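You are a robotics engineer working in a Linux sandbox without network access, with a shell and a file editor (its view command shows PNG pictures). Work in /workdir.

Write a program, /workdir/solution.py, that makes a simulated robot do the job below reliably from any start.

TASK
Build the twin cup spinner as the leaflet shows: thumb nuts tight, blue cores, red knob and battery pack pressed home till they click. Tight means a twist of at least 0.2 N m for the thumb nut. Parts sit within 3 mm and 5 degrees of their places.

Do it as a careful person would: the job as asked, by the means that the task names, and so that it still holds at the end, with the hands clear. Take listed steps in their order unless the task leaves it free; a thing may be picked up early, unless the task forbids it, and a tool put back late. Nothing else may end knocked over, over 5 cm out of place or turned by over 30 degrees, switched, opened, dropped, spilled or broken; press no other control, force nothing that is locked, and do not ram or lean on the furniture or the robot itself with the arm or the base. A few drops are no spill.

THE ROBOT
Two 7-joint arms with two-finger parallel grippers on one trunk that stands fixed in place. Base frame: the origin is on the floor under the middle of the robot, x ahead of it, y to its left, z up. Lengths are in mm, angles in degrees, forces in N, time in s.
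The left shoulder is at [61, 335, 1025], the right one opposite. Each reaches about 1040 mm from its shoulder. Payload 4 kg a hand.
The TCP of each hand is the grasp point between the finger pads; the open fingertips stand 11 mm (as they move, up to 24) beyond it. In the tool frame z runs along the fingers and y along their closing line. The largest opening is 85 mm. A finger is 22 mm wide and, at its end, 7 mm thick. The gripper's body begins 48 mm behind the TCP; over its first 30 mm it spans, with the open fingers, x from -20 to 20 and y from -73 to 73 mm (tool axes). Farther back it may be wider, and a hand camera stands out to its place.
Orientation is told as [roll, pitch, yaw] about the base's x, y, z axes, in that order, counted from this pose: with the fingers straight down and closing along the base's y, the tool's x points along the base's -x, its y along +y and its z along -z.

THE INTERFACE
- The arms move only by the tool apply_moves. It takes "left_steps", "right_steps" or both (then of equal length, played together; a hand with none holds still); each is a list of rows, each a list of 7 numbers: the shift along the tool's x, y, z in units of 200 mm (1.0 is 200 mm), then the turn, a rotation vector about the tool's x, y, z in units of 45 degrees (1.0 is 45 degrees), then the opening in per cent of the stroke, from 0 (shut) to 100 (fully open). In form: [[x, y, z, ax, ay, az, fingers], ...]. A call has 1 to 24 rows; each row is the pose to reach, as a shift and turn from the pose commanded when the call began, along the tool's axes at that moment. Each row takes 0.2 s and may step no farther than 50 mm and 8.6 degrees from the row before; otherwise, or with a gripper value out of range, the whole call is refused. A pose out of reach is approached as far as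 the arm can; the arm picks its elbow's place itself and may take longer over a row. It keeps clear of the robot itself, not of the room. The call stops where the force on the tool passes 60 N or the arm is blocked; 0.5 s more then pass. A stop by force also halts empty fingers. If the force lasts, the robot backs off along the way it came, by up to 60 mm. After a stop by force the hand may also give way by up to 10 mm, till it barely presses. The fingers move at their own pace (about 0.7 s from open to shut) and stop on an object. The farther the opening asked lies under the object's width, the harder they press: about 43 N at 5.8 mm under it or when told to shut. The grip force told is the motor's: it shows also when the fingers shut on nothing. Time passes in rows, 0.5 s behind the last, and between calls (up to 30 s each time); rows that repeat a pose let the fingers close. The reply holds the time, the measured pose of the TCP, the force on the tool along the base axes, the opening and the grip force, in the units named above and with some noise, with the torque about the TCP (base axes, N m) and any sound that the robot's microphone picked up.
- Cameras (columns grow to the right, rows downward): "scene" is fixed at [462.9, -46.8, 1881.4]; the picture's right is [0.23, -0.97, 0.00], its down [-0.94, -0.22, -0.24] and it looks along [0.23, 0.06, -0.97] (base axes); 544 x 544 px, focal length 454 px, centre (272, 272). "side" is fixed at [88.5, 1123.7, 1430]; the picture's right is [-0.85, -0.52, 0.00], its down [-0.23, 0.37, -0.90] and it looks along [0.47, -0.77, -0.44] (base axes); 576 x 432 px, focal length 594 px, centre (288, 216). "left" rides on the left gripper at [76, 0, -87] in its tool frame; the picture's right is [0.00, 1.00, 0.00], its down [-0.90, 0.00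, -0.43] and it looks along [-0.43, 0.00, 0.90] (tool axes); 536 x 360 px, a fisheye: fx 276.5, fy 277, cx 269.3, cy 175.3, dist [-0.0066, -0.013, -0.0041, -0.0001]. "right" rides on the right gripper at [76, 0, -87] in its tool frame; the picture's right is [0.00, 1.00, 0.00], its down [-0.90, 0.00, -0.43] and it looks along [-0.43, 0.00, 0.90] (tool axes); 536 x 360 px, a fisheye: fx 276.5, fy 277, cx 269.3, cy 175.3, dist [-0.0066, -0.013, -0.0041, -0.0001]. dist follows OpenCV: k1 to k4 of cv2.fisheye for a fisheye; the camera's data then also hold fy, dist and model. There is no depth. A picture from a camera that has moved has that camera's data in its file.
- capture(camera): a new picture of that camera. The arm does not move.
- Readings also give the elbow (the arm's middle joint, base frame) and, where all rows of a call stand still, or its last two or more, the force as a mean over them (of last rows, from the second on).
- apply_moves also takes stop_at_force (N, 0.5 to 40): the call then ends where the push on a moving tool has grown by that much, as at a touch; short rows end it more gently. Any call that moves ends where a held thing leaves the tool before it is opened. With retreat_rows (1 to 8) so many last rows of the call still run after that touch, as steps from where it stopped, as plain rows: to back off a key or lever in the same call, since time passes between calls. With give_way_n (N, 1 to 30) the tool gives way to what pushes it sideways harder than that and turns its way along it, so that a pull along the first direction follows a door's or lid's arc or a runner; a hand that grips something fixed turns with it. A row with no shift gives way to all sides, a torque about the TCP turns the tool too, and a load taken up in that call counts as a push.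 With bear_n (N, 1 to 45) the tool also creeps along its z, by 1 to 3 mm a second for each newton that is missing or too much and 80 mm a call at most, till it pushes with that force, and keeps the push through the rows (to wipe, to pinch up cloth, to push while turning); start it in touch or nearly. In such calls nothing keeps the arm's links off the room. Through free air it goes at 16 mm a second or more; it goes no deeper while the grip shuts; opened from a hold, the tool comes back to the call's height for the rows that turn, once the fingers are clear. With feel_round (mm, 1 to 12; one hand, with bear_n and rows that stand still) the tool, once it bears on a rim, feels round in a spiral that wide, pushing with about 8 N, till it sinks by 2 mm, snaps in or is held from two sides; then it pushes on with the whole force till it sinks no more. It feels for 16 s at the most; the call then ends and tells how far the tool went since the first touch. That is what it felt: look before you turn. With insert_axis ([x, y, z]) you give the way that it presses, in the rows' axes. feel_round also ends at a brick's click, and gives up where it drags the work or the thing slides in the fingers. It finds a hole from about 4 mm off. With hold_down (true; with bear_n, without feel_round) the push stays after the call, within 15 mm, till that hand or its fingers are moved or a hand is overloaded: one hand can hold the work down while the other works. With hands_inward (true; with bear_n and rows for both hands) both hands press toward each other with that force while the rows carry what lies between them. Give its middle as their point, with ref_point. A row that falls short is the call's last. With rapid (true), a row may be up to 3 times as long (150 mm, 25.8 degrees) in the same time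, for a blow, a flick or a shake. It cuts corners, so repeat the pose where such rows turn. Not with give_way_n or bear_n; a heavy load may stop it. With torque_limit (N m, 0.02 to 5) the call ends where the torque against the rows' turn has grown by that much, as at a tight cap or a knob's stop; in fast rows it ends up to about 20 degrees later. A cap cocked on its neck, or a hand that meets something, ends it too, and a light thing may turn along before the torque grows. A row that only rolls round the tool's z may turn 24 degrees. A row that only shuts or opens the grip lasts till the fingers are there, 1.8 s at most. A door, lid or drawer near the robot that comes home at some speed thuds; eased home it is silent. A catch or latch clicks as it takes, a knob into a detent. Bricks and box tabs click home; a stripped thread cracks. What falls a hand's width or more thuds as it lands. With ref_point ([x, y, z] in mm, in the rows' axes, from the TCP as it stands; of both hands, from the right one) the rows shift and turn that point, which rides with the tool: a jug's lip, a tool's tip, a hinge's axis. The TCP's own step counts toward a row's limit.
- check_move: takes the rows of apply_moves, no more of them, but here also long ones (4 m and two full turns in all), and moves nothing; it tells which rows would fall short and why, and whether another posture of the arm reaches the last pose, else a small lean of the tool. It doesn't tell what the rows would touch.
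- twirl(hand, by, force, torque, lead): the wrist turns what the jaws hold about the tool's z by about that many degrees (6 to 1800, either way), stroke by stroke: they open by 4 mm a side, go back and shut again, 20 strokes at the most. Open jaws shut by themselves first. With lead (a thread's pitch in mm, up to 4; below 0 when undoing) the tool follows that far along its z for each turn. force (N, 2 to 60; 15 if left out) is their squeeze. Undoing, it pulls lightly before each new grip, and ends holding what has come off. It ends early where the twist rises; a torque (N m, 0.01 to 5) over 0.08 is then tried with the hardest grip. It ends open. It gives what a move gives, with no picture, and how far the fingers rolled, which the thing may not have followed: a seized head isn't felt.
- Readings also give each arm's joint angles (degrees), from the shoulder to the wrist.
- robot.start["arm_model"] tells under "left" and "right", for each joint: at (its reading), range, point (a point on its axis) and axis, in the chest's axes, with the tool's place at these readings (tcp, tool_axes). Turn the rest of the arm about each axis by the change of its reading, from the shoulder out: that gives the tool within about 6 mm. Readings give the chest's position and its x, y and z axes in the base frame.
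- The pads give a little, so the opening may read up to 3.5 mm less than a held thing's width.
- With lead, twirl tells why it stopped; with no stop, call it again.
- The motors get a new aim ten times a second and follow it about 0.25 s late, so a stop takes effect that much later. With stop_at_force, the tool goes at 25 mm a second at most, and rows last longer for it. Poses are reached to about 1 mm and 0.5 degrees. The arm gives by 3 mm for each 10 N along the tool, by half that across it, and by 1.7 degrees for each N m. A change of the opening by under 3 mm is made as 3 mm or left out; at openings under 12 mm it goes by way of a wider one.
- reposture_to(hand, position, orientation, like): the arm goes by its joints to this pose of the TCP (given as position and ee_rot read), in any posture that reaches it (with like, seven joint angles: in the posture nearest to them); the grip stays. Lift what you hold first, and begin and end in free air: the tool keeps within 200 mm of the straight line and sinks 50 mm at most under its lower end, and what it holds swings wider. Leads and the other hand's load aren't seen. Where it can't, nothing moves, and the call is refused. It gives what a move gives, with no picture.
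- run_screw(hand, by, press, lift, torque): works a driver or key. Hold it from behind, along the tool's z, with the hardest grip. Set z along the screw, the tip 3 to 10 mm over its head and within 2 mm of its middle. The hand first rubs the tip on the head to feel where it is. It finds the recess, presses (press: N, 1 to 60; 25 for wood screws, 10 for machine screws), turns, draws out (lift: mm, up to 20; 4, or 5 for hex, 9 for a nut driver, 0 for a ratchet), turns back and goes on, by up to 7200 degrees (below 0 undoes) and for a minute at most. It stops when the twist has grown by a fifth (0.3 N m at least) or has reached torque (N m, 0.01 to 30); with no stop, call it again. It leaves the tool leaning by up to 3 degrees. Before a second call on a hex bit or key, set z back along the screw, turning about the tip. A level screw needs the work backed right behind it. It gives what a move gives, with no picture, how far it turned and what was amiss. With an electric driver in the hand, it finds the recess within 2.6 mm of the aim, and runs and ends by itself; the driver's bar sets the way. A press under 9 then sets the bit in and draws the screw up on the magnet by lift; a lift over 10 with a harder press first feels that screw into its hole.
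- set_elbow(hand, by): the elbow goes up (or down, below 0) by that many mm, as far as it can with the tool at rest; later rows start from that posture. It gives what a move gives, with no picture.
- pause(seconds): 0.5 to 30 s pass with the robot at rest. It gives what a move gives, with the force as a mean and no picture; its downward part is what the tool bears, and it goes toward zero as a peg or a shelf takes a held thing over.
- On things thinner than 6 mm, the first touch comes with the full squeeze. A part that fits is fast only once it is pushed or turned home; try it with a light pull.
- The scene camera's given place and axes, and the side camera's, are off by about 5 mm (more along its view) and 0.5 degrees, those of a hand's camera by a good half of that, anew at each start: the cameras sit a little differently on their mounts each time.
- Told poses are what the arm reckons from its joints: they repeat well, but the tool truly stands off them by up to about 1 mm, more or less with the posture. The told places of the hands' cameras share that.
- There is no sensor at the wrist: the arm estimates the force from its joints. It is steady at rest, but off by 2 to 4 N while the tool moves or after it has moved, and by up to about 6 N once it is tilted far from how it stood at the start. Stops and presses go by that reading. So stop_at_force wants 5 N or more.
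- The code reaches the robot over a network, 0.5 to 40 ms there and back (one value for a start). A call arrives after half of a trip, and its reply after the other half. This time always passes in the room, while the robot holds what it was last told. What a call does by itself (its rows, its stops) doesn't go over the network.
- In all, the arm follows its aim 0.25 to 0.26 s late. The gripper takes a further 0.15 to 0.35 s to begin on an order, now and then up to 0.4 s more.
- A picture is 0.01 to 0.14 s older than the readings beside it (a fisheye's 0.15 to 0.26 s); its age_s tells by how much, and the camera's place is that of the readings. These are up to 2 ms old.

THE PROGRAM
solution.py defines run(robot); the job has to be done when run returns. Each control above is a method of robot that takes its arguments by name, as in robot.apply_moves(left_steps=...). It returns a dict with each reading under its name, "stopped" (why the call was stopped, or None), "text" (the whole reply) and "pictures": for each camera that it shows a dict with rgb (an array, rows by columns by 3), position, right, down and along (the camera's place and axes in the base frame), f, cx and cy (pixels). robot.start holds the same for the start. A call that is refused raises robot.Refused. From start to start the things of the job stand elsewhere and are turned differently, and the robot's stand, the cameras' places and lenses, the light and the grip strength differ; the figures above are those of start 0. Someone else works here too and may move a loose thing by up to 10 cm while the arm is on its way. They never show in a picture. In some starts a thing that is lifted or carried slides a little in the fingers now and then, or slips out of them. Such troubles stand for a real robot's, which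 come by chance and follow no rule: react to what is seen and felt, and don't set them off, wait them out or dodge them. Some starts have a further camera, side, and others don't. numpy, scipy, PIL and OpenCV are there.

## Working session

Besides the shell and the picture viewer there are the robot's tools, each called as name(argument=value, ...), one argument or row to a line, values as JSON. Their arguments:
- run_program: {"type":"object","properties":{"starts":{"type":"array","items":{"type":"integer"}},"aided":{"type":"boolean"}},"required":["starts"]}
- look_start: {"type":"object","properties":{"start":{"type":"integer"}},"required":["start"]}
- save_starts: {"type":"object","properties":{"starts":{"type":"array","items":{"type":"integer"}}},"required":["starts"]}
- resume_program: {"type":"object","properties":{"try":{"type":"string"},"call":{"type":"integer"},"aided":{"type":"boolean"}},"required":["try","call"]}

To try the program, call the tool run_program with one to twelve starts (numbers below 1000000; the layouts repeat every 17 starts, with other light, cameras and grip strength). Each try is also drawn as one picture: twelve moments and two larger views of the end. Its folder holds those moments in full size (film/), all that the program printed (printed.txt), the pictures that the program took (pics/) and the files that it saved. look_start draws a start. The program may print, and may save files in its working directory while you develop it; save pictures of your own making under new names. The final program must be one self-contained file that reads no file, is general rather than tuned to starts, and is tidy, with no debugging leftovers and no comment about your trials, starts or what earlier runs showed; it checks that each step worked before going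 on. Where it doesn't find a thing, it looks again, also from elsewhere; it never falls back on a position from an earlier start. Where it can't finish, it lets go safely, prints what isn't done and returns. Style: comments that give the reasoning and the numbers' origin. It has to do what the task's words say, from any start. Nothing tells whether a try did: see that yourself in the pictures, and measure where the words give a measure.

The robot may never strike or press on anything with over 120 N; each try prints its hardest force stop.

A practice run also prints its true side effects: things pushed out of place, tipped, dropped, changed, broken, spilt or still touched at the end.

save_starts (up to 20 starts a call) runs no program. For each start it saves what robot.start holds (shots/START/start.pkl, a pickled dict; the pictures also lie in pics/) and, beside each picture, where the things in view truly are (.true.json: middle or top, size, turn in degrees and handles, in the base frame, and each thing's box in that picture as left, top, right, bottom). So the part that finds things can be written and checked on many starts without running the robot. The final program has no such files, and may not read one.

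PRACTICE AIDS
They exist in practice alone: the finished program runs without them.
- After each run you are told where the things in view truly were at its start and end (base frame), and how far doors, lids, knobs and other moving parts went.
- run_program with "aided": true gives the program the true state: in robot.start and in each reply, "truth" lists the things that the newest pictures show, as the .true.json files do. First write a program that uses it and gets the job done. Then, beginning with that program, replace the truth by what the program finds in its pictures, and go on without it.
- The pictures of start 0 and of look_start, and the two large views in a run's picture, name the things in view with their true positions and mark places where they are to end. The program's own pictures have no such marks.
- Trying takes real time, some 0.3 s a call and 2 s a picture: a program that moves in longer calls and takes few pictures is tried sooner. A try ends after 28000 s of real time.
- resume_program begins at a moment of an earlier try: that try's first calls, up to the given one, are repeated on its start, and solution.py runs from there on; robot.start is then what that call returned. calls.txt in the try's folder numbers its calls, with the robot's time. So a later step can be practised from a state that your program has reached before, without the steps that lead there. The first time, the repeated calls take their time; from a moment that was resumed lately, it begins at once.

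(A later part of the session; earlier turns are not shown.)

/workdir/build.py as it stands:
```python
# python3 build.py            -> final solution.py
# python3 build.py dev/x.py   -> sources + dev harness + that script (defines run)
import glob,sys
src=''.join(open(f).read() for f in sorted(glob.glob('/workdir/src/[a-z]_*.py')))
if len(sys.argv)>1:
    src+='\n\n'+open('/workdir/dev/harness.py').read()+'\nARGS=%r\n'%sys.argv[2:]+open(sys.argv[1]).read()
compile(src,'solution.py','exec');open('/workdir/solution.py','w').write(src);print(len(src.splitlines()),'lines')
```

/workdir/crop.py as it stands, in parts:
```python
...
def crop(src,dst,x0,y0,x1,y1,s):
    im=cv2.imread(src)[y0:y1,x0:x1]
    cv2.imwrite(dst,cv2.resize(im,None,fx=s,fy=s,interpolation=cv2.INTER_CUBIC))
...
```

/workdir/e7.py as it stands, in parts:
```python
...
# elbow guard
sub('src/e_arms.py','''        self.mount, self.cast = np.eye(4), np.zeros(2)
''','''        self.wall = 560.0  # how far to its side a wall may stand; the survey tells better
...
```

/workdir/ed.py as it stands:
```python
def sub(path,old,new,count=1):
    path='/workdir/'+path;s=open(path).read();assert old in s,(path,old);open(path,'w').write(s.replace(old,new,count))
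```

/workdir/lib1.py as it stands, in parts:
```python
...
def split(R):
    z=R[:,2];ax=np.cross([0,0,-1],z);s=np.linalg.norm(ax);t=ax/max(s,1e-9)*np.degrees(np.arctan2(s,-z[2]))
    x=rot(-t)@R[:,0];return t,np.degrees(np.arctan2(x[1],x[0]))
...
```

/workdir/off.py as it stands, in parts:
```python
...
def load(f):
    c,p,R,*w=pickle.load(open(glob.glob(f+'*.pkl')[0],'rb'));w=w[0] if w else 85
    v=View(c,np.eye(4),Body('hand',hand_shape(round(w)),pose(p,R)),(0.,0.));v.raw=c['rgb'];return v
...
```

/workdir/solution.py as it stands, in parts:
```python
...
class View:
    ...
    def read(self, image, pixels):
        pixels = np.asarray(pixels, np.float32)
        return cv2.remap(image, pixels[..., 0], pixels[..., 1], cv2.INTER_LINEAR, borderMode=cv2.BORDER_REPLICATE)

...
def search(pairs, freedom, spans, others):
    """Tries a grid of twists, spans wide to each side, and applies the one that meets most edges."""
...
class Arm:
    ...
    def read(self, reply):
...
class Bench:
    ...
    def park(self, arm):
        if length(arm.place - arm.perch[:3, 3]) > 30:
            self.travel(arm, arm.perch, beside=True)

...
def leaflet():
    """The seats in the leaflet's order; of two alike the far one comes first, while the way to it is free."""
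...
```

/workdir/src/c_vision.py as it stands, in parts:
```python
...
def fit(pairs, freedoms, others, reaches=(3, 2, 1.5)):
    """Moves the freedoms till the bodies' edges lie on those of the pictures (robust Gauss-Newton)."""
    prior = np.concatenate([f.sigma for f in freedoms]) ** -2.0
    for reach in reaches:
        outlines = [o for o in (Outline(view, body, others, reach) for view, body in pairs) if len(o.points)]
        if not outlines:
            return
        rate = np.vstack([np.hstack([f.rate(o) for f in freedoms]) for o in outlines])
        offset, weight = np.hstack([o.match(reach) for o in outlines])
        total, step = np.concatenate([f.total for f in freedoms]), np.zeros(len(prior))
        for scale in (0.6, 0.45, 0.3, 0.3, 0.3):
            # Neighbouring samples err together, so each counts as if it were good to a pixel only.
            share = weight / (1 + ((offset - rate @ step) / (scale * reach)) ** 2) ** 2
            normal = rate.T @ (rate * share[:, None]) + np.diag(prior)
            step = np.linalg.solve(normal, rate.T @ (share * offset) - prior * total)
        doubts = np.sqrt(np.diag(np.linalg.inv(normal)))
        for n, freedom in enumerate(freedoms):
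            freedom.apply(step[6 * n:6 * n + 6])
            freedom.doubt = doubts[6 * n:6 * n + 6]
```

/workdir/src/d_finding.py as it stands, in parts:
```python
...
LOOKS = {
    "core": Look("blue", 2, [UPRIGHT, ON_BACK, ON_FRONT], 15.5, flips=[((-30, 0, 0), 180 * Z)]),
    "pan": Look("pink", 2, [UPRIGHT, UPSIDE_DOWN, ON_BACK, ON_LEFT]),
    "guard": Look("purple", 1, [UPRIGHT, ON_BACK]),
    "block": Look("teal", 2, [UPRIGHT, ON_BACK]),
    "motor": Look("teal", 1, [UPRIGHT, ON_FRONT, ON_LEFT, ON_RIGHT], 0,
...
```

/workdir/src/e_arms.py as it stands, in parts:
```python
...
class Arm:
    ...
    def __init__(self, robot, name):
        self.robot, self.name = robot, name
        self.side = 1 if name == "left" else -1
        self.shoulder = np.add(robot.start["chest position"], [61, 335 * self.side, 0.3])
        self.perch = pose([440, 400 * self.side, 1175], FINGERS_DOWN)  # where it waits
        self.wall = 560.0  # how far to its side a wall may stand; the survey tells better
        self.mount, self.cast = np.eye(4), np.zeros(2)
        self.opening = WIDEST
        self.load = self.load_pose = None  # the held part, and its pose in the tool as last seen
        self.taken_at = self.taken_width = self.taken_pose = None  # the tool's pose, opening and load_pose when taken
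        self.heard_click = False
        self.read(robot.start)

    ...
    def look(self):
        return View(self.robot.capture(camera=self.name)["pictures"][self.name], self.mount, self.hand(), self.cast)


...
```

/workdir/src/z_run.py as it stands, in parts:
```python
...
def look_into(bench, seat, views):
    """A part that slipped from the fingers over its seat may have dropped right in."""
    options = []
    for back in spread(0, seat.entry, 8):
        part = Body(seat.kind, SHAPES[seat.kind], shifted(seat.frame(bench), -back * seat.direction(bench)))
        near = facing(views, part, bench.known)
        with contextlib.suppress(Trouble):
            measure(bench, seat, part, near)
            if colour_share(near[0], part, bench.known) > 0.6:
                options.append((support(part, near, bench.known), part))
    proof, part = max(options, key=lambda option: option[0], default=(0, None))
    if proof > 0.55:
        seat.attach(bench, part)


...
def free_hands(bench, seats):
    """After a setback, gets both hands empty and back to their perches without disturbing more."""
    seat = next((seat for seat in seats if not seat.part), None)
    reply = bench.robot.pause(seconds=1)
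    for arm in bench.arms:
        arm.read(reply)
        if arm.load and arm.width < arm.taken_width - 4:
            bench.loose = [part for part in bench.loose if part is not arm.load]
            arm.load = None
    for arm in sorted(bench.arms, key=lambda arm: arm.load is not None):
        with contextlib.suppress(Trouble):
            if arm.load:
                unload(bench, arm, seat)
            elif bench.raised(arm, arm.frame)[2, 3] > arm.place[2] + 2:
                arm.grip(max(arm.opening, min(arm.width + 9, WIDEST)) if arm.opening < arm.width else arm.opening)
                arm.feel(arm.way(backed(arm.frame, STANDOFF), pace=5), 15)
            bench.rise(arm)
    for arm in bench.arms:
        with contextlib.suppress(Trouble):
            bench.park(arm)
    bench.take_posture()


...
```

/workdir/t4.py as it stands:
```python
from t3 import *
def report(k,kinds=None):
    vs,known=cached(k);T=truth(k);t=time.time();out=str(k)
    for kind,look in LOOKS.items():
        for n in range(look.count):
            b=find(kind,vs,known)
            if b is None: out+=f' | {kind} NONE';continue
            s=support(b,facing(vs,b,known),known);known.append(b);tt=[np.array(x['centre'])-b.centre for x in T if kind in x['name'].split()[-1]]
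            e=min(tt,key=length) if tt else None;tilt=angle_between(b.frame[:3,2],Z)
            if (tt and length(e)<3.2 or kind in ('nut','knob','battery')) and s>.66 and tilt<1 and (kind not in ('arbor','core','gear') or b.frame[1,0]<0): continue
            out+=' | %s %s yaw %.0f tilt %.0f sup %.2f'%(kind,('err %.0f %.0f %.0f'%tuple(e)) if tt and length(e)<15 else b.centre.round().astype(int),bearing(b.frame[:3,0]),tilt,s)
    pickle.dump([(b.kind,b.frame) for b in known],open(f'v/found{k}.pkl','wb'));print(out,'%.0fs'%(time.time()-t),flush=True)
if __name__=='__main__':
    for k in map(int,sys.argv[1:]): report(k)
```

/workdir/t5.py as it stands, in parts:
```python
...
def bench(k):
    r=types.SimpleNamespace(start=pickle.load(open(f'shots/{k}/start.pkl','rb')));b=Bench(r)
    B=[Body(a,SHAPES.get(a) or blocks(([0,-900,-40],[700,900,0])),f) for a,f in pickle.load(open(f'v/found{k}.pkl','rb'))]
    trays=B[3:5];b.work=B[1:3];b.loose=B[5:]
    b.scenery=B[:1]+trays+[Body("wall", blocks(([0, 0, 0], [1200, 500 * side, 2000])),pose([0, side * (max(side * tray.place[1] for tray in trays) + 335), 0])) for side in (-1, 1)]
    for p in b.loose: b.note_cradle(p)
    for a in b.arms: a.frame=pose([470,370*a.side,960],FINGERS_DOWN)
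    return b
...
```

```bash
cd /workdir && sed -n '1,215p' src/d_finding.py; sed -n '/^def find_clutter/,$p' src/d_finding.py; python3 build.py; python3 - <<'E'
import ast,re
s=open('/workdir/solution.py').read();t=ast.parse(s)
names=[n.name for n in ast.walk(t) if isinstance(n,(ast.FunctionDef,ast.ClassDef))]
for n in t.body:
    if isinstance(n,ast.Assign):
        names+=[x.id for tg in n.targets for x in ast.walk(tg) if isinstance(x,ast.Name)]
print('unused:',[n for n in set(names) if len(re.findall(r'\b'+n+r'\b',s))<2])
print([l for l in s.splitlines() if re.search(r'print\(|open\(|truth|pickle|trial run|start \d',l)])
E
```

```text
# ---------------------------------------------------------------- finding parts

WORK_DEPTH = 910.0  # Beyond this x no hand gets down to the table; the leaflet stands there.
CHANCE = np.random.default_rng(0)
UPRIGHT, ON_BACK, ON_FRONT, ON_LEFT, ON_RIGHT, UPSIDE_DOWN = (
    turn(v) for v in (0 * X, -90 * Y, 90 * Y, -90 * X, 90 * X, 180 * X))


class Look:
    """What tells a kind of part: its colours, the ways it can lie (the usual one first), how high the tray's
    cradles hold it, a mark that shows which way round it is, and the turns that leave its outline much the same."""

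    def __init__(self, colours, count, rests, cradle=0.0, mark=None, flips=()):
        self.colours, self.count, self.rests, self.cradle, self.mark = colours.split(), count, rests, cradle, mark
        self.flips = [pose(pivot, turn(vector)) @ pose(np.negative(pivot)) for pivot, vector in flips]


# Large parts of clear colour come first: once found, they explain pixels that could pass for the others.
LOOKS = {
    "core": Look("blue", 2, [UPRIGHT, ON_BACK, ON_FRONT], 15.5, flips=[((-30, 0, 0), 180 * Z)]),
    "pan": Look("pink", 2, [UPRIGHT, UPSIDE_DOWN, ON_BACK, ON_LEFT]),
    "guard": Look("purple", 1, [UPRIGHT, ON_BACK]),
    "block": Look("teal", 2, [UPRIGHT, ON_BACK]),
    "motor": Look("teal", 1, [UPRIGHT, ON_FRONT, ON_LEFT, ON_RIGHT], 0,
                  ("gold", blocks(([-54, -15, 37], [-43, 15, 67]))),
                  [((0, 0, 0), angle * Z) for angle in (90, 180, 270)]),
    "arbor": Look("white", 2, [UPRIGHT], 11.5, ("gold", blocks(([79, -11, -11], [87, 11, 11]))),
                  [((0, 0, 0), 180 * Z)]),
    "gear": Look("gold", 2, [UPRIGHT, ON_BACK, ON_FRONT], 16.2, flips=[((5, 0, 0), 180 * Z)]),
    "bar": Look("black", 2, [UPRIGHT, ON_BACK], 10.0),
    "battery": Look("black grey orange", 1, [UPRIGHT, ON_BACK, ON_LEFT, UPSIDE_DOWN], 0,
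                    ("orange", blocks(([15, -24, 30], [16.5, 24, 40]), ([-16.5, -24, 30], [-15, 24, 40]))),
                    [((0, 0, 19.8), vector) for vector in (180 * X, 90 * Y, -90 * Y)]),
    "knob": Look("red", 1, [UPRIGHT, ON_BACK], flips=[((0, 0, 7.6), 180 * X)]),
    "nut": Look("gold", 4, [UPRIGHT, ON_BACK, UPSIDE_DOWN], flips=[((0, 0, 9), 180 * X)]),
}


class Rays:
    """Sample rays through the pixels of a colour (worth more than 0) and through those around them (less)."""

    def __init__(self, kind, views, known, near, reach, count=900):
        look, rows = LOOKS[kind], []
        front = next(body.place[0] for body in known if body.kind == "table")
        # Parts lie on or near the trays, which are 260 mm wide.
        sides = [body.place[1] + reach for body in known if body.kind == "tray" for reach in (-260, 260)]
        solid = [body for body in known if body.kind in LOOKS or body.kind in ("plate", "base")]
        for view in views:
            own = view.coloured(*look.colours)
            mark = view.coloured(look.mark[0]) if look.mark else np.zeros_like(own)
            # The pixels of another part may lie in front of this one, so they count less than bare ground.
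            bare = view.coloured("table", "wood")
            close = cv2.dilate(own.astype(np.uint8), np.ones((19, 19))) > 0
            step = 1 if kind in ("nut", "knob") else 2
            row, column = np.array(np.nonzero(close[::step, ::step])) * step
            pixels = np.stack([column, row], 1)
            ends = view.on_level(pixels, TABLE_TOP - 10)
            rays = unit(ends - view.place)
            keep = view.inside(pixels) & (rays[:, 2] < -0.45) & (ends[:, 0] < WORK_DEPTH + 60)
            keep &= view.on_level(pixels, TABLE_TOP)[:, 0] > front
            keep &= (ends[:, 1] > min(sides)) & (ends[:, 1] < max(sides))
            keep &= np.linalg.norm(np.cross(rays, near - view.place), axis=1) < reach
            keep[keep] = ~view.covered(ends[keep], solid, 1.5)
            keep[keep] = ~view.covered(ends[keep], [view.hand], 2.5)
            worth = np.where(own, 1.0, np.where(bare, -1.0, -0.4))[row, column]
            rows.append(np.column_stack([np.tile(view.place, (len(ends), 1)), ends, worth, mark[row, column]])[keep])
        rows = np.vstack(rows)
        marks = rows[rows[:, 7] > 0]
        self.marks = marks[CHANCE.permutation(len(marks))[:80]]
        self.mark_worth = 3.0 * len(marks) / max(len(self.marks), 1)
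        # Rays of the colour itself are the rarer ones and tell more, so up to half of the sample goes to them.
        parts = [part.copy() for part in (rows[rows[:, 6] > 0], rows[rows[:, 6] <= 0])]
        for part in parts:
            part[:, 6] *= max(len(part) / (count // 2), 1)
        self.rows = np.vstack([part[CHANCE.permutation(len(part))[:count // 2]] for part in parts])
        self.kind = kind

    def score(self, axes, places, stride=1):
        def hits(shape, rows, grow=0.0):
            eyes, ends = (np.matmul(rows[None, :, k:k + 3] - places[:, None], axes).reshape(-1, 3) for k in (0, 3))
            return shape.hides(eyes, ends, grow).reshape(len(places), -1)

        # The colour has to end where the part does: what spills over its outline belongs to something larger.
        rows = self.rows[::stride]
        inner, own = hits(SHAPES[self.kind], rows), rows[:, 6] > 0
        spill = hits(SHAPES[self.kind], rows[own], 6.0) & ~inner[:, own]
        total = (inner @ rows[:, 6] - 0.5 * spill @ rows[own, 6]) * stride
        if len(self.marks):
            total += hits(LOOKS[self.kind].mark[1], self.marks).sum(1) * self.mark_worth
        return total


def guesses(rays, near, reach, rests, loose, perches):
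    """The poses that cover most of a part's colour, best first, by random trials and their refinement.

    A part that is not loose stands level; a loose one may also lean on something. It lies on the table,
    on a tray, in a cradle, or at one of the heights in perches.
    """
    kind = rays.kind
    model = Body(kind, SHAPES[kind], np.eye(4))
    seeds = rays.rows[rays.rows[:, 6] > 0]
    if len(seeds) < 20:
        return []
    count, lines, brood = 500 + 300 * len(rests), 8, 16
    rest = np.array(rests)[CHANCE.integers(len(rests), size=count)]
    axes = turn(np.outer(CHANCE.uniform(0, 360, count), Z)) @ rest
    floors = [0.0, TRAY_THICKNESS, TRAY_THICKNESS + LOOKS[kind].cradle] + list(perches)
    heights = TABLE_TOP + CHANCE.choice(floors, count) + np.abs(rest[:, 2]) @ (model.high - model.middle)
    seeds = seeds[CHANCE.integers(len(seeds), size=count)]
    eyes, sights = seeds[:, :3], seeds[:, 3:6] - seeds[:, :3]
    centres = eyes + sights * ((heights - eyes[:, 2]) / sights[:, 2])[:, None]

    def rated(axes, centres, stride=1):
        far = (np.linalg.norm((centres - near)[:, :2], axis=1) > reach) | (centres[:, 0] > WORK_DEPTH)
        return rays.score(axes, centres - axes @ model.middle, stride) - 1e6 * far

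    # No spot gets more than half of the lines of search, lest one patch of colour take them all.
    scores, best = rated(axes, centres, 3), []
    for n in np.argsort(-scores):
        if len(best) < lines and sum(length(centres[n] - centres[k]) < 1.5 * model.radius for k in best) < lines // 2:
            best.append(n)
    best = (best * lines)[:lines]
    axes, centres = axes[best], centres[best]
    for size in np.geomspace(0.3 * model.radius + 2, 0.7, 12):
        wobble = CHANCE.normal(size=(lines, brood, 6)) * size * CHANCE.choice([0.15, 1], (lines, brood, 6))
        wobble[:, 0] = 0
        wobble *= [1, 1, 0.3, 0.7 * loose, 0.7 * loose, 1]
        new_axes = turn(np.degrees(wobble[..., 3:].reshape(-1, 3)) / model.radius) @ np.repeat(axes, brood, 0)
        new_centres = (centres[:, None] + wobble[..., :3]).reshape(-1, 3)
        scores = rated(new_axes, new_centres)
        best = scores.reshape(lines, brood).argmax(1) + brood * np.arange(lines)
        axes, centres, scores = new_axes[best], new_centres[best], scores[best]
    return [(scores[n], model.at(pose(centres[n] - axes[n] @ model.middle, axes[n])))
            for n in np.argsort(-scores) if scores[n] > 0]


def edge_hits(body, views, others):
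    return np.concatenate([Outline(view, body, others, 1.5).hits() for view in views])


def joint_support(bodies, views, others):
    """How well the views bear bodies out: the share of their visible edges that they show."""
    hits = np.concatenate([edge_hits(body, views, others) for body in bodies])
    return hits.sum() / (len(hits) + 8)


def support(body, views, others):
    return joint_support([body], views, others)


def colour_share(view, part, others):
    """How much of what the view should show of a part, its rim aside, is of the part's colour."""
    pixels = np.mgrid[:view.size[0]:3, :view.size[1]:3].reshape(2, -1).T
    pixels = pixels[view.inside(pixels)]
    points = view.place + view.rays(pixels) * length(part.centre - view.place)
    keep = view.covered(2 * points - view.place, [part], -1.5)
    keep[keep] = ~view.covered(points[keep], [view.hand] + [body for body in others if body is not part])
    return view.coloured(*LOOKS[part.kind].colours)[pixels[keep, 1], pixels[keep, 0]].sum() / (keep.sum() + 1)


def shows(view, part, others):
    """Whether a close view bears a part out: by its edges or, where teeth or shade spoil those, by its colour too."""
    proof = support(part, [view], others)
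    return proof > 0.48 or proof > 0.28 and colour_share(view, part, others) > 0.6


def right_way_up(battery, view):
    """The battery's pose, turned over if its stripe clearly shows at the other end; its edges fit either way."""
    colour, stripe = LOOKS["battery"].mark
    ends = view.place + 1000 * view.rays(np.argwhere(view.coloured(colour))[:, ::-1])
    frames = battery.frame, battery.frame @ LOOKS["battery"].flips[0]
    here, there = (view.covered(ends, [Body("stripe", stripe, frame)]).sum() for frame in frames)
    return frames[1] if there > 3 * here + 30 else frames[0]


def evidence(body, views, others, par=0.45):
    """Ranks poses of one part: an edge that shows counts for a pose, one that fails to counts against it."""
    return (edge_hits(body, views, others) - par).sum()


def refine(bodies, views, others, sigma, spans=(), reaches=(3, 2, 1.5)):
    """Fits bodies that move as one to the views, first by a search over each of the spans.

    Shifts and turns are about the first body's centre, in level axes with x along its longest side.
    """
    first = bodies[0]
    frame = pose(first.centre, yaw=bearing(first.frame[:3, (first.high - first.low).argmax()]))
    freedom = Freedom(sigma, bodies, [frame] * len(bodies))
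    pairs = [(view, body) for view in views for body in bodies]
    for span in spans:
        search(pairs, freedom, span, others + bodies)
    fit(pairs, [freedom], others + bodies, reaches)


def levelled(body):
    """The body with its steepest axis set upright."""
    axes = body.frame[:3, :3]
    axis = np.abs(axes[2]).argmax()
    up = axes[:, axis] * np.sign(axes[2, axis])
    level = turn(unit(np.cross(up, Z)) * angle_between(up, Z)) @ axes
    return body.at(pose(body.centre - level @ body.middle, level))


def ground(points, known):
    """The height of the table, tray or plate under each point."""
    height = np.full(len(points), TABLE_TOP)
    for body in known:
        if body.kind in ("tray", "plate"):
            local = carry(inverse(body.frame), points)
            height[(np.abs(local[:, :2]) < body.high[:2]).all(1)] = body.place[2]
    return height


def find_clutter(views, known):
    """Points of the table that hold something else than parts of the job, or that no view shows to be bare."""
    grid = np.stack(np.meshgrid(spread(480, 960, 8), spread(-640, 640, 8), [TABLE_TOP + 1]), -1).reshape(-1, 3)
    grid = grid[ground(grid, known) == TABLE_TOP]
    solid = [body for body in known if body.kind not in ("table", "wall")]
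    bare, looks = np.zeros((2, len(grid)))
    for view in views:
        pixels = view.project(grid)
        seen = view.inside(pixels) & (unit(grid - view.place)[:, 2] < -0.5)
        seen[seen] = ~view.covered(grid[seen], solid + [view.hand], 2)
        bare += seen * view.read(np.float32(view.coloured("table")), pixels[None])[0]
        looks += seen
    # Deep shadow along a board's edge is no clutter.
    edge = np.any([ground(grid + 14 * way, known) > TABLE_TOP for way in (X, -X, Y, -Y)], axis=0)
    return grid[(bare < 0.4 * looks + 0.1) & ~edge]


def seat_on_pads(views):
    """A first fit of a hand camera's place on its mount, by where the open pads show."""
    mount = Freedom([2.5, 2.5, 2.5, 0.3, 0.3, 0.3], views, [view.frame for view in views])
    pairs = [(view, Body("fingers", pad_edges(WIDEST), view.hand.frame)) for view in views]
    search(pairs, mount, [7, 7, 6, 0, 0, 0], [])
    fit(pairs, [mount], [])


def calibrate(cameras, groups, known):
    """Fits each hand camera's seat on its mount, with the hand's own pads and groups of bodies on the table.

    The pads fix the camera's place in the tool, and the things seen from several places fix its axes.
    """
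    pairs, freedoms = [], []
    for views in cameras:
        mount = Freedom([2.5, 2.5, 2.5, 0.3, 0.3, 0.3], views, [view.frame for view in views])
        errors = [inverse(view.told) @ view.frame for view in views]
        mount.total = np.concatenate([errors[0][:3, 3], turn_vector(errors[0])])
        freedoms.append(mount)
        for view in views:
            # The arm's own error moves hand and camera together, differently in each posture.
            pads = Body("fingers", pad_edges(WIDEST), view.hand.frame)
            freedoms.append(Freedom([0.6, 0.6, 0.6, 0.1, 0.1, 0.12], [view, pads], [pads.frame] * 2))
            pairs += [(view, body) for body in [pads] + sum(groups, [])]
    for group in groups:
        freedoms.append(Freedom([5, 5, 0, 0, 0, 3], group, [pose(group[0].centre)] * len(group)))
    fit(pairs, freedoms, known, (5, 4, 3, 2, 2, 1.5))
    mounts = [pose(f.total[:3], turn(f.total[3:])) for f in freedoms if f.sigma[0] == 2.5]
    return mounts
2478 lines
unused: []
['    def is_open(self):', '        # The tips lead by 5 degrees, so that they touch first, near the axis; they start 3 mm off the disc.', '            print("Setback:", trouble)', '        print("The spinner is built.")', '        print("Not done:", ", ".join(undone) or "the last look at the spinner")']
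```

```bash
cd /workdir && python3 - <<'E'
import re
s=open('solution.py').read()
attrs=set(re.findall(r'self\.(\w+)',s))
for a in sorted(attrs):
    n=len(re.findall(r'\.'+a+r'\b',s))
    if n<=3: print(a,n,[l.strip()[:110] for l in s.splitlines() if re.search(r'\.'+a+r'\b',l)] if a in('count','doubt') or n<2 else '')
E
grep -n "\.count\b\|\.doubt\b" src/*.py dev/harness.py off.py t4.py t6.py t14.py | cut -c1-160
```

```text
PLENTY 2 
_add 2 
_bent 2 
_crowded 1 ['keep[keep] = ~self._crowded(body.shape, eye, points[keep], tangents[keep], view.focal[0])']
bend 2 
bodies 3 
check_neighbours 1 ['self.check_neighbours(part, views[0])']
cloud 2 
clutter 3 
colours 3 
count 2 ['self.colours, self.count, self.rests, self.cradle, self.mark = colours.split(), count, rests, cradle, mark', 'for _ in range(wanted.count(kind) - sum(part.kind == kind for part in self.loose)):']
doubted 3 
elbow_room 3 
flips 3 
hues 2 
mark_worth 2 
match 2 
moved_along 1 ['cradles = [self.moved_along(body, trays) for body in self.scenery if body.kind == "cradle"]']
note_cradle 1 ['self.note_cradle(part)']
park 3 
picture_table 1 ['cameras = self.picture_table(offset)']
pixels 2 
prism 3 
rays 3 
release_opening 3 
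rests 3 
set_base 2 
sight_load 2 
slack 2 
step 3 
still_there 1 ['self.loose = [part for part in self.loose if self.still_there(part, views)]']
take_opening 2 
taken_pose 3 
taken_width 3 
told 3 
view 3 
world 3 
src/c_vision.py:204:        self.doubt = self.sigma
src/c_vision.py:259:            freedom.doubt = doubts[6 * n:6 * n + 6]
src/d_finding.py:16:        self.colours, self.count, self.rests, self.cradle, self.mark = colours.split(), count, rests, cradle, mark
src/g_bench.py:114:            for _ in range(wanted.count(kind) - sum(part.kind == kind for part in self.loose)):
src/g_bench.py:159:            self.doubt(part)
src/g_bench.py:173:                    self.doubt(other)
dev/harness.py:80:ALL=[k for k,l in LOOKS.items() for _ in range(l.count)]
t4.py:5:        for n in range(look.count):
```

```bash
cd /workdir && cat > /tmp/e.py <<'E'
from ed import sub
import re
sub('src/c_vision.py','        self.doubt = self.sigma\n','')
sub('src/c_vision.py','''        doubts = np.sqrt(np.diag(np.linalg.inv(normal)))
''','')
sub('src/c_vision.py','''            freedom.doubt = doubts[6 * n:6 * n + 6]
''','')
sub('src/d_finding.py','def __init__(self, colours, count, rests, cradle=0.0','def __init__(self, colours, rests, cradle=0.0')
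sub('src/d_finding.py','self.colours, self.count, self.rests, self.cradle, self.mark = colours.split(), count, rests, cradle, mark','self.colours, self.rests, self.cradle, self.mark = colours.split(), rests, cradle, mark')
s=open('src/d_finding.py').read();s,n=re.subn(r'(Look\("[a-z ]+"), \d, ',r'\1, ',s);print(n);open('src/d_finding.py','w').write(s)
sub('src/e_arms.py','        self.mount, self.cast = np.eye(4), np.zeros(2)\n','        self.mount, self.cast = np.eye(4), np.zeros(2)  # its camera\'s error in pose and in colour\n')
sub('src/z_run.py','''    with contextlib.suppress(Trouble):
        for arm in bench.arms:
            bench.park(arm)
    undone''','''    for arm in bench.arms:
        with contextlib.suppress(Trouble, robot.Refused):
            bench.park(arm)
    undone''')
sub('dev/harness.py','ALL=[k for k,l in LOOKS.items() for _ in range(l.count)]','ALL=[s.kind for s in leaflet()]')
sub('t4.py','range(look.count)','range([s.kind for s in leaflet()].count(kind))')
E
PYTHONPATH=.:$PYTHONPATH python3 /tmp/e.py; sed -n '10,40p' src/d_finding.py; tail -8 src/c_vision.py; awk 'length>120{print FILENAME": "FNR}' src/*.py; python3 build.py && cp solution.py bak/solution_046.py && cp -r src bak/src_046 && python3 -c "
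import importlib.util as u;s=u.spec_from_file_location('s','solution.py');m=u.module_from_spec(s);s.loader.exec_module(m);print({k:(len(l.rests),l.cradle,bool(l.mark),len(l.flips)) for k,l in m.LOOKS.items()})"
```

```text
11

class Look:
    """What tells a kind of part: its colours, the ways it can lie (the usual one first), how high the tray's
    cradles hold it, a mark that shows which way round it is, and the turns that leave its outline much the same."""

    def __init__(self, colours, rests, cradle=0.0, mark=None, flips=()):
        self.colours, self.rests, self.cradle, self.mark = colours.split(), rests, cradle, mark
        self.flips = [pose(pivot, turn(vector)) @ pose(np.negative(pivot)) for pivot, vector in flips]


# Large parts of clear colour come first: once found, they explain pixels that could pass for the others.
LOOKS = {
    "core": Look("blue", [UPRIGHT, ON_BACK, ON_FRONT], 15.5, flips=[((-30, 0, 0), 180 * Z)]),
    "pan": Look("pink", [UPRIGHT, UPSIDE_DOWN, ON_BACK, ON_LEFT]),
    "guard": Look("purple", [UPRIGHT, ON_BACK]),
    "block": Look("teal", [UPRIGHT, ON_BACK]),
    "motor": Look("teal", [UPRIGHT, ON_FRONT, ON_LEFT, ON_RIGHT], 0,
                  ("gold", blocks(([-54, -15, 37], [-43, 15, 67]))),
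                  [((0, 0, 0), angle * Z) for angle in (90, 180, 270)]),
    "arbor": Look("white", [UPRIGHT], 11.5, ("gold", blocks(([79, -11, -11], [87, 11, 11]))),
                  [((0, 0, 0), 180 * Z)]),
    "gear": Look("gold", [UPRIGHT, ON_BACK, ON_FRONT], 16.2, flips=[((5, 0, 0), 180 * Z)]),
    "bar": Look("black", [UPRIGHT, ON_BACK], 10.0),
    "battery": Look("black grey orange", [UPRIGHT, ON_BACK, ON_LEFT, UPSIDE_DOWN], 0,
                    ("orange", blocks(([15, -24, 30], [16.5, 24, 40]), ([-16.5, -24, 30], [-15, 24, 40]))),
                    [((0, 0, 19.8), vector) for vector in (180 * X, 90 * Y, -90 * Y)]),
    "knob": Look("red", [UPRIGHT, ON_BACK], flips=[((0, 0, 7.6), 180 * X)]),
    "nut": Look("gold", [UPRIGHT, ON_BACK, UPSIDE_DOWN], flips=[((0, 0, 9), 180 * X)]),
}


        total, step = np.concatenate([f.total for f in freedoms]), np.zeros(len(prior))
        for scale in (0.6, 0.45, 0.3, 0.3, 0.3):
            # Neighbouring samples err together, so each counts as if it were good to a pixel only.
            share = weight / (1 + ((offset - rate @ step) / (scale * reach)) ** 2) ** 2
            normal = rate.T @ (rate * share[:, None]) + np.diag(prior)
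            step = np.linalg.solve(normal, rate.T @ (share * offset) - prior * total)
        for n, freedom in enumerate(freedoms):
            freedom.apply(step[6 * n:6 * n + 6])
2475 lines
{'core': (3, 15.5, False, 1), 'pan': (4, 0.0, False, 0), 'guard': (2, 0.0, False, 0), 'block': (2, 0.0, False, 0), 'motor': (4, 0, True, 3), 'arbor': (1, 11.5, True, 1), 'gear': (3, 16.2, False, 1), 'bar': (2, 10.0, False, 0), 'battery': (4, 0, True, 3), 'knob': (2, 0.0, False, 1), 'nut': (3, 0.0, False, 1)}
```

run_program(
  starts=[36,37,38],
)

```text
start 36: the program ran to its end; ended at 2850 s after 1449 calls; force stops 0; side effects: none; picture: runs/046_start36/film.png
truly, at the start (base frame, mm): spinner base middle [702.0, -13.0, 790.0], turned -89.0 degrees; pink drip pan middle [628.0, 370.0, 757.0], turned -90.0 degrees; bearing block middle [752.0, -237.0, 778.0], turned -87.0 degrees; clamp bar middle [758.0, -337.0, 762.0], turned -87.0 degrees; white arbor middle [783.0, 305.0, 771.0], turned -114.0 degrees; yellow gear middle [618.0, -251.0, 796.0], turned 96.0 degrees; pink drip pan middle [628.0, 240.0, 757.0], turned -90.0 degrees; bearing block middle [755.0, -287.0, 778.0], turned -87.0 degrees; clamp bar middle [760.0, -383.0, 762.0], turned -87.0 degrees; white arbor middle [838.0, 305.0, 771.0], turned -111.0 degrees; yellow gear middle [621.0, -316.0, 796.0], turned 96.0 degrees; spinner motor middle [575.0, -471.0, 791.0], turned 90.0 degrees; gear guard middle [765.0, -441.0, 801.0], turned -87.0 degrees; blue cup core middle [708.0, 365.0, 792.0], turned 144.0 degrees; blue cup core middle [708.0, 245.0, 792.0], turned 137.0 degrees; thumb nut middle [530.0, 425.0, 751.0], turned -131.0 degrees
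truly, at the end (base frame, mm): spinner base middle [602.0, -6.0, 790.0], turned -90.0 degrees; pink drip pan middle [557.0, 98.0, 765.0], turned -89.0 degrees; bearing block middle [602.0, 29.0, 786.0], turned -90.0 degrees; clamp bar middle [602.0, 28.0, 820.0], turned -90.0 degrees; white arbor middle [647.0, 17.0, 808.0], turned 0.0 degrees; yellow gear middle [647.0, -81.0, 807.0], turned -3.0 degrees; pink drip pan middle [647.0, 98.0, 765.0], turned -90.0 degrees; bearing block middle [602.0, -51.0, 786.0], turned -89.0 degrees; clamp bar middle [603.0, -51.0, 820.0], turned -89.0 degrees; white arbor middle [556.0, 15.0, 808.0], turned 1.0 degrees; yellow gear middle [558.0, -82.0, 807.0], turned 1.0 degrees; spinner motor middle [602.0, -106.0, 799.0], turned -89.0 degrees; gear guard middle [603.0, -81.0, 809.0], turned -90.0 degrees; blue cup core middle [555.0, 117.0, 808.0], turned 179.0 degrees; blue cup core middle [647.0, 118.0, 808.0], turned 4.0 degrees; thumb nut middle [526.0, -52.0, 831.0], turned -132.0 degrees
Setback: the fingers closed on 26 mm, which is not the guard
Setback: a nut won't come tight
Setback: a nut won't come tight
Setback: a nut won't come tight
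Setback: a nut won't come tight
Not done: nut

start 37: the program ran to its end; ended at 1683 s after 901 calls; force stops 0; side effects: none; picture: runs/046_start37/film.png
truly, at the start (base frame, mm): spinner base middle [690.0, 35.0, 790.0], turned 7.0 degrees; pink drip pan middle [627.0, 497.0, 757.0], turned -82.0 degrees; bearing block middle [775.0, -138.0, 778.0], turned -94.0 degrees; clamp bar middle [769.0, -238.0, 762.0], turned -94.0 degrees; white arbor middle [790.0, 454.0, 771.0], turned -110.0 degrees; yellow gear middle [640.0, -137.0, 796.0], turned 89.0 degrees; pink drip pan middle [645.0, 368.0, 757.0], turned -82.0 degrees; bearing block middle [772.0, -188.0, 778.0], turned -94.0 degrees; clamp bar middle [766.0, -285.0, 762.0], turned -94.0 degrees; white arbor middle [844.0, 462.0, 771.0], turned -107.0 degrees; yellow gear middle [636.0, -202.0, 796.0], turned 89.0 degrees; spinner motor middle [629.0, -313.0, 791.0], turned -94.0 degrees; gear guard middle [765.0, -343.0, 801.0], turned -94.0 degrees; blue cup core middle [707.0, 503.0, 792.0], turned 179.0 degrees; blue cup core middle [724.0, 384.0, 792.0], turned 7.0 degrees; thumb nut middle [730.0, 460.0, 755.0], turned 22.0 degrees
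truly, at the end (base frame, mm): spinner base middle [598.0, 79.0, 790.0], turned -87.0 degrees; pink drip pan middle [549.0, 180.0, 765.0], turned -87.0 degrees; bearing block middle [597.0, 113.0, 786.0], turned -88.0 degrees; clamp bar middle [596.0, 114.0, 820.0], turned -88.0 degrees; white arbor middle [553.0, 99.0, 808.0], turned 2.0 degrees; yellow gear middle [645.0, 5.0, 807.0], turned 0.0 degrees; pink drip pan middle [639.0, 184.0, 765.0], turned -88.0 degrees; bearing block middle [600.0, 34.0, 786.0], turned -88.0 degrees; clamp bar middle [600.0, 34.0, 820.0], turned -87.0 degrees; white arbor middle [643.0, 103.0, 808.0], turned 1.0 degrees; yellow gear middle [557.0, 1.0, 807.0], turned -178.0 degrees; spinner motor middle [603.0, -21.0, 799.0], turned -88.0 degrees; gear guard middle [602.0, 4.0, 809.0], turned -87.0 degrees; blue cup core middle [549.0, 200.0, 808.0], turned -179.0 degrees; blue cup core middle [640.0, 205.0, 808.0], turned 2.0 degrees; thumb nut middle [676.0, 37.0, 831.0], turned -42.0 degrees
Setback: an arm fell short of a pose
Setback: the battery is not where it was seen
The spinner is built.

start 38: the program ran to its end; ended at 1398 s after 742 calls; force stops 0; side effects: none; picture: runs/046_start38/film.png
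truly, at the start (base frame, mm): spinner base middle [695.0, -20.0, 790.0], turned -95.0 degrees; pink drip pan middle [640.0, 365.0, 757.0], turned -89.0 degrees; bearing block middle [763.0, -230.0, 778.0], turned -90.0 degrees; clamp bar middle [763.0, -330.0, 762.0], turned -90.0 degrees; white arbor middle [797.0, 304.0, 771.0], turned -115.0 degrees; yellow gear middle [628.0, -237.0, 796.0], turned 93.0 degrees; pink drip pan middle [644.0, 235.0, 757.0], turned -89.0 degrees; bearing block middle [763.0, -280.0, 778.0], turned -90.0 degrees; clamp bar middle [763.0, -377.0, 762.0], turned -90.0 degrees; white arbor middle [852.0, 306.0, 771.0], turned -112.0 degrees; yellow gear middle [628.0, -302.0, 796.0], turned 93.0 degrees; spinner motor middle [603.0, -442.0, 791.0], turned -134.0 degrees; gear guard middle [765.0, -435.0, 801.0], turned -90.0 degrees; blue cup core middle [720.0, 362.0, 792.0], turned -173.0 degrees; blue cup core middle [723.0, 242.0, 792.0], turned -173.0 degrees; thumb nut middle [546.0, 269.0, 751.0], turned -123.0 degrees
truly, at the end (base frame, mm): spinner base middle [604.0, -13.0, 790.0], turned -91.0 degrees; pink drip pan middle [560.0, 91.0, 765.0], turned -90.0 degrees; bearing block middle [604.0, 22.0, 786.0], turned -91.0 degrees; clamp bar middle [604.0, 22.0, 820.0], turned -91.0 degrees; white arbor middle [559.0, 9.0, 808.0], turned 0.0 degrees; yellow gear middle [648.0, -89.0, 807.0], turned -179.0 degrees; pink drip pan middle [651.0, 90.0, 765.0], turned -91.0 degrees; bearing block middle [604.0, -58.0, 786.0], turned -91.0 degrees; clamp bar middle [603.0, -58.0, 820.0], turned -91.0 degrees; white arbor middle [650.0, 9.0, 808.0], turned -1.0 degrees; yellow gear middle [559.0, -88.0, 807.0], turned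 1.0 degrees; spinner motor middle [603.0, -113.0, 799.0], turned -91.0 degrees; gear guard middle [604.0, -88.0, 809.0], turned -91.0 degrees; blue cup core middle [559.0, 111.0, 808.0], turned 2.0 degrees; blue cup core middle [652.0, 110.0, 808.0], turned -1.0 degrees; thumb nut middle [528.0, -57.0, 831.0], turned 131.0 degrees
The spinner is built.
```

```bash
cd /workdir; cat runs/046_start36/printed.txt; head -3 runs/046_start36/calls.txt; ls runs/046_start36 runs/046_start36/film; ls runs/046_start36/pics | head -5; cat runs/046_start36/pics/$(ls runs/046_start36/pics | grep json | sed -n 20p) | head -c 700; echo; awk '$4!="apply_moves"&&$4!="capture"&&$4!="pause"' runs/046_start36/calls.txt | tr '\n' ';' | cut -c1-2500
```

```text
Setback: the fingers closed on 26 mm, which is not the guard
Setback: a nut won't come tight
Setback: a nut won't come tight
Setback: a nut won't come tight
Setback: a nut won't come tight
Not done: nut
1 7.7 s reposture_to
2 14.7 s reposture_to
3 16.9 s apply_moves
runs/046_start36:
calls.txt
film
film.png
pics
printed.txt
solution.py

runs/046_start36/film:
00_0s.png
01_79s.png
02_137s.png
03_268s.png
04_441s.png
05_677s.png
06_928s.png
07_1148s.png
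08_1421s.png
09_1957s.png
10_2417s.png
11_2850s.png
000_left.json
000_left.png
000_right.json
000_right.png
000_scene.json
{"position": [703.3, 191.7, 965.1], "right": [0.001, -1.0, 0.0061], "down": [-0.903, 0.0016, 0.4298], "along": [-0.4298, -0.0059, -0.903], "f": 276.5, "cx": 269.3, "cy": 175.3, "fy": 277.0, "dist": [-0.0066, -0.013, -0.0041, -0.0001], "model": "fisheye", "age_s": 0.221}
1 7.7 s reposture_to;2 14.7 s reposture_to;226 372.0 s reposture_to;227 373.0 s reposture_to;513 1057.4 s set_elbow;668 1371.5 s reposture_to;669 1375.0 s reposture_to;829 1716.5 s set_elbow;831 1719.5 s reposture_to;832 1721.4 s reposture_to;985 2038.3 s reposture_to;986 2039.2 s reposture_to;1151 2374.4 s reposture_to;1152 2379.1 s reposture_to;
```

View /workdir/runs/046_start36/film.png

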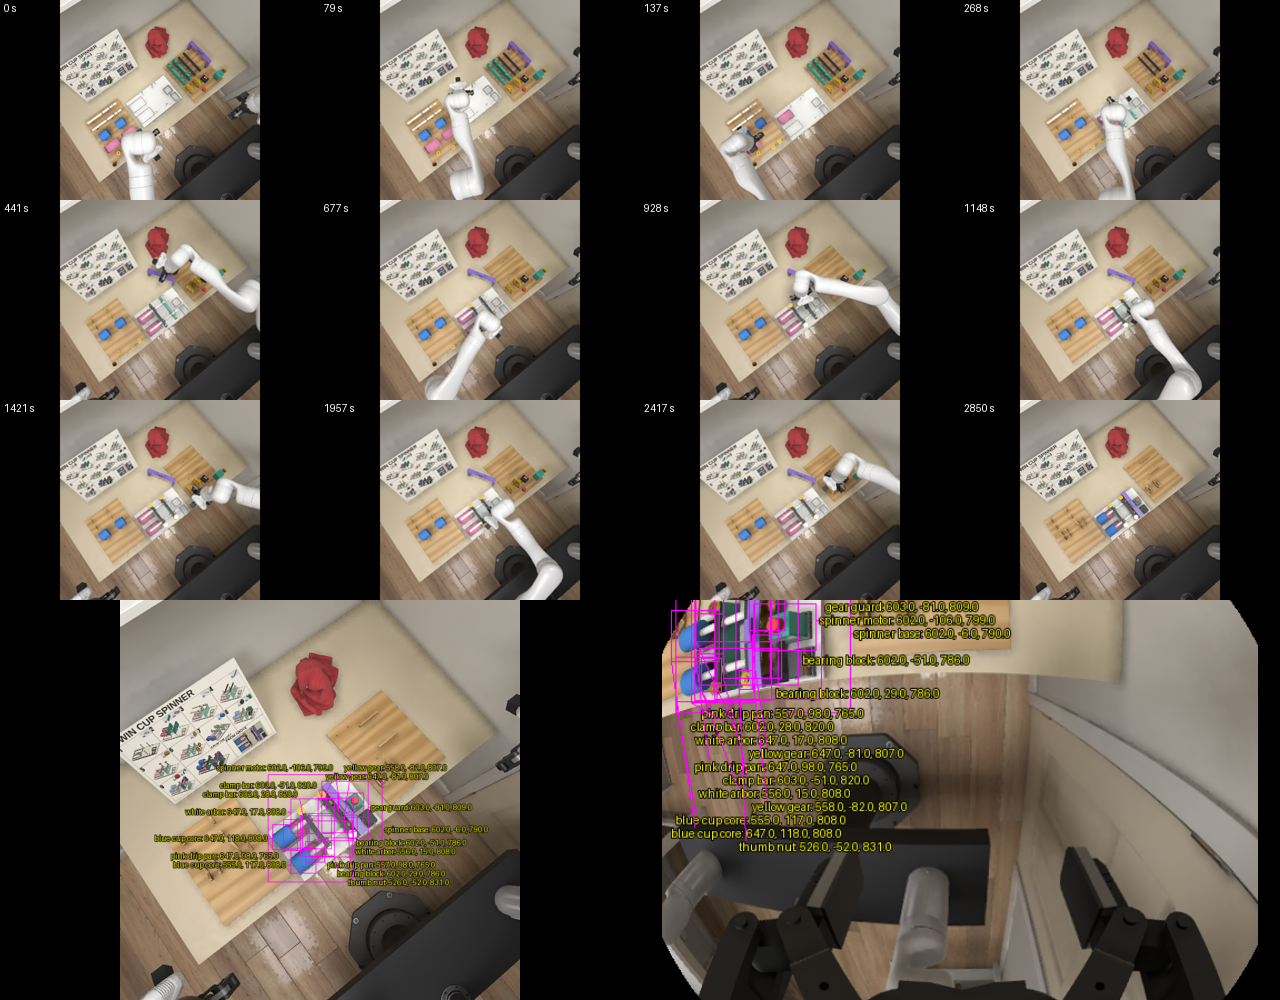

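```bash
cd /workdir && awk '{d=$2-p;p=$2; if($1>=395&&$1<=670) printf "%s:%s%.1f ", $1, ($4=="capture"?"CAP ":$4=="pause"?"P":""), d; if($4=="capture"&&$1>=395&&$1<=670) printf "\n"}' runs/046_start36/calls.txt; echo; python3 - <<'E'
import glob,json
for f in sorted(glob.glob('/workdir/runs/046_start36/pics/*.json'),key=lambda f:int(f.split('/')[-1].split('_')[0])):
    n=int(f.split('/')[-1].split('_')[0])
    if 480<n<760: print(f.split('/')[-1],json.load(open(f))['position'],end='; ')
E
```

```text
395:4.0 396:0.7 397:1.4 398:3.4 399:2.6 400:0.7 401:1.3 402:1.2 403:1.5 404:0.7 405:1.2 406:1.2 407:1.7 408:0.9 409:1.1 410:0.9 411:1.8 412:1.9 413:CAP 0.0 
414:4.3 415:CAP 0.0 
416:1.9 417:CAP 0.0 
418:2.1 419:1.1 420:1.4 421:1.5 422:2.5 423:1.0 424:CAP 0.0 
425:1.5 426:CAP 0.0 
427:1.7 428:2.5 429:CAP 0.0 
430:2.2 431:0.9 432:1.8 433:1.9 434:CAP 0.0 
435:4.1 436:4.6 437:2.8 438:1.2 439:CAP 0.0 
440:1.7 441:5.9 442:5.8 443:5.9 444:5.8 445:5.8 446:6.4 447:5.8 448:5.8 449:5.8 450:6.0 451:5.8 452:5.8 453:5.8 454:5.7 455:1.1 456:6.4 457:4.1 458:0.7 459:1.3 460:2.4 461:2.2 462:0.7 463:1.1 464:1.7 465:1.7 466:0.7 467:1.4 468:1.1 469:1.5 470:0.8 471:1.1 472:0.9 473:1.5 474:1.7 475:CAP 0.0 
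476:34.5 477:1.3 478:2.3 479:CAP 0.0 
480:2.6 481:CAP 0.0 
482:2.0 483:1.1 484:1.3 485:1.6 486:4.3 487:CAP 0.0 
488:2.0 489:2.9 490:1.5 491:0.9 492:1.7 493:17.3 494:4.1 495:3.3 496:1.5 497:CAP 0.0 
498:3.0 499:CAP 0.0 
500:2.0 501:1.3 502:1.3 503:1.7 504:3.4 505:2.7 506:1.5 507:CAP 0.0 
508:2.1 509:2.7 510:1.2 511:0.9 512:1.5 513:7.3 514:1.3 515:1.6 516:3.1 517:1.1 518:CAP 0.0 
519:1.8 520:CAP 0.0 
521:2.0 522:1.4 523:1.3 524:1.3 525:1.6 526:0.9 527:CAP 0.0 
528:1.6 529:CAP 0.0 
530:1.3 531:1.7 532:P1.0 533:CAP 0.0 
534:6.7 535:CAP 0.0 
536:1.6 537:1.0 538:1.5 539:1.6 540:CAP 0.0 
541:3.5 542:3.1 543:1.2 544:1.1 545:CAP 0.0 
546:1.8 547:1.4 548:5.1 549:4.4 550:0.7 551:1.1 552:3.1 553:2.9 554:0.7 555:1.3 556:5.1 557:4.2 558:0.7 559:1.2 560:3.1 561:2.8 562:0.7 563:1.2 564:5.1 565:4.2 566:0.9 567:1.4 568:3.1 569:2.8 570:0.9 571:1.1 572:5.1 573:4.2 574:0.8 575:1.4 576:3.1 577:3.1 578:0.7 579:0.9 580:0.9 581:1.8 582:1.6 583:CAP 0.0 
584:2.1 585:1.1 586:CAP 0.0 
587:1.8 588:1.4 589:5.2 590:4.2 591:0.8 592:1.3 593:3.1 594:2.9 595:0.7 596:1.2 597:5.1 598:4.3 599:0.7 600:1.1 601:3.9 602:2.9 603:0.7 604:1.2 605:5.1 606:4.3 607:0.7 608:1.1 609:3.1 610:2.9 611:0.8 612:1.1 613:5.1 614:4.4 615:0.7 616:1.3 617:3.2 618:2.8 619:0.8 620:1.1 621:0.9 622:1.6 623:1.6 624:CAP 0.0 
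625:1.5 626:1.1 627:CAP 0.1 
628:1.8 629:1.3 630:5.1 631:4.3 632:0.7 633:1.3 634:3.2 635:2.8 636:0.8 637:1.3 638:5.1 639:4.3 640:0.7 641:1.4 642:3.1 643:2.9 644:0.7 645:1.3 646:5.2 647:4.2 648:0.8 649:1.1 650:3.1 651:2.9 652:0.7 653:1.2 654:5.1 655:4.3 656:0.7 657:1.5 658:3.2 659:2.9 660:0.7 661:1.0 662:0.9 663:1.7 664:1.7 665:CAP 0.0 
666:P2.1 667:3.4 668:3.7 669:3.5 670:2.3 
481_left.json [726.3, -41.7, 994.1]; 486_right.json [603.8, -29.8, 961.0]; 525_right.json [602.9, -29.3, 975.2]; 529_left.json [665.7, 399.5, 923.8]; 532_left.json [669.0, 400.2, 833.7]; 538_left.json [718.7, -11.5, 990.4]; 548_right.json [774.1, -44.7, 997.4]; 550_right.json [772.6, -43.3, 912.5]; 559_right.json [559.0, -199.2, 891.7]; 570_right.json [748.1, -157.4, 965.3]; 572_right.json [748.8, -157.8, 906.9]; 579_right.json [600.6, -63.4, 972.4]; 581_right.json [601.9, -65.4, 965.2]; 585_right.json [600.9, -64.3, 956.3]; 588_right.json [603.1, -66.6, 939.7]; 593_right.json [602.5, -67.5, 975.7]; 598_left.json [513.1, 23.0, 953.1]; 637_left.json [512.3, 24.0, 975.3]; 640_left.json [512.4, 24.1, 952.1]; 680_left.json [513.0, 24.6, 975.8]; 683_left.json [512.0, 23.6, 952.8]; 722_left.json [513.6, 24.2, 976.5]; 728_left.json [752.7, 420.2, 1059.5]; 730_left.json [751.4, 240.2, 1061.1]; 732_left.json [752.6, 59.3, 1060.6]; 734_left.json [601.3, 61.8, 1060.9]; 736_left.json [602.6, 239.9, 1060.9]; 738_left.json [602.2, 419.9, 1061.0]; 741_right.json [752.6, -429.5, 1059.7]; 743_right.json [750.3, -254.2, 1060.5]; 745_right.json [751.8, -81.1, 1060.4]; 747_right.json [602.0, -78.1, 1059.8]; 749_right.json [601.3, -254.7, 1060.3]; 751_right.json [601.8, -430.2, 1060.5]; 756_right.json [451.2, -39.9, 952.0]; 
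```

```bash
cd /workdir && python3 - <<'E'
from PIL import Image,ImageDraw
import glob
ns=['529_left','532_left','538_left','548_right','550_right','559_right','570_right','572_right','579_right','585_right','588_right','593_right','598_left','637_left','734_left','747_right']
out=Image.new('RGB',(400*4,340*4))
for i,n in enumerate(ns):
    im=Image.open(f'runs/046_start36/pics/{n}.png').convert('RGB')
    im=im.crop((168,90,368,260)).resize((400,340),Image.LANCZOS) if i<14 else im.resize((400,270))
    ImageDraw.Draw(im).text((4,4),n,fill=(255,0,0));out.paste(im,(400*(i%4),340*(i//4)))
out.save('v/a.png')
E
```

```text
(no output)
```

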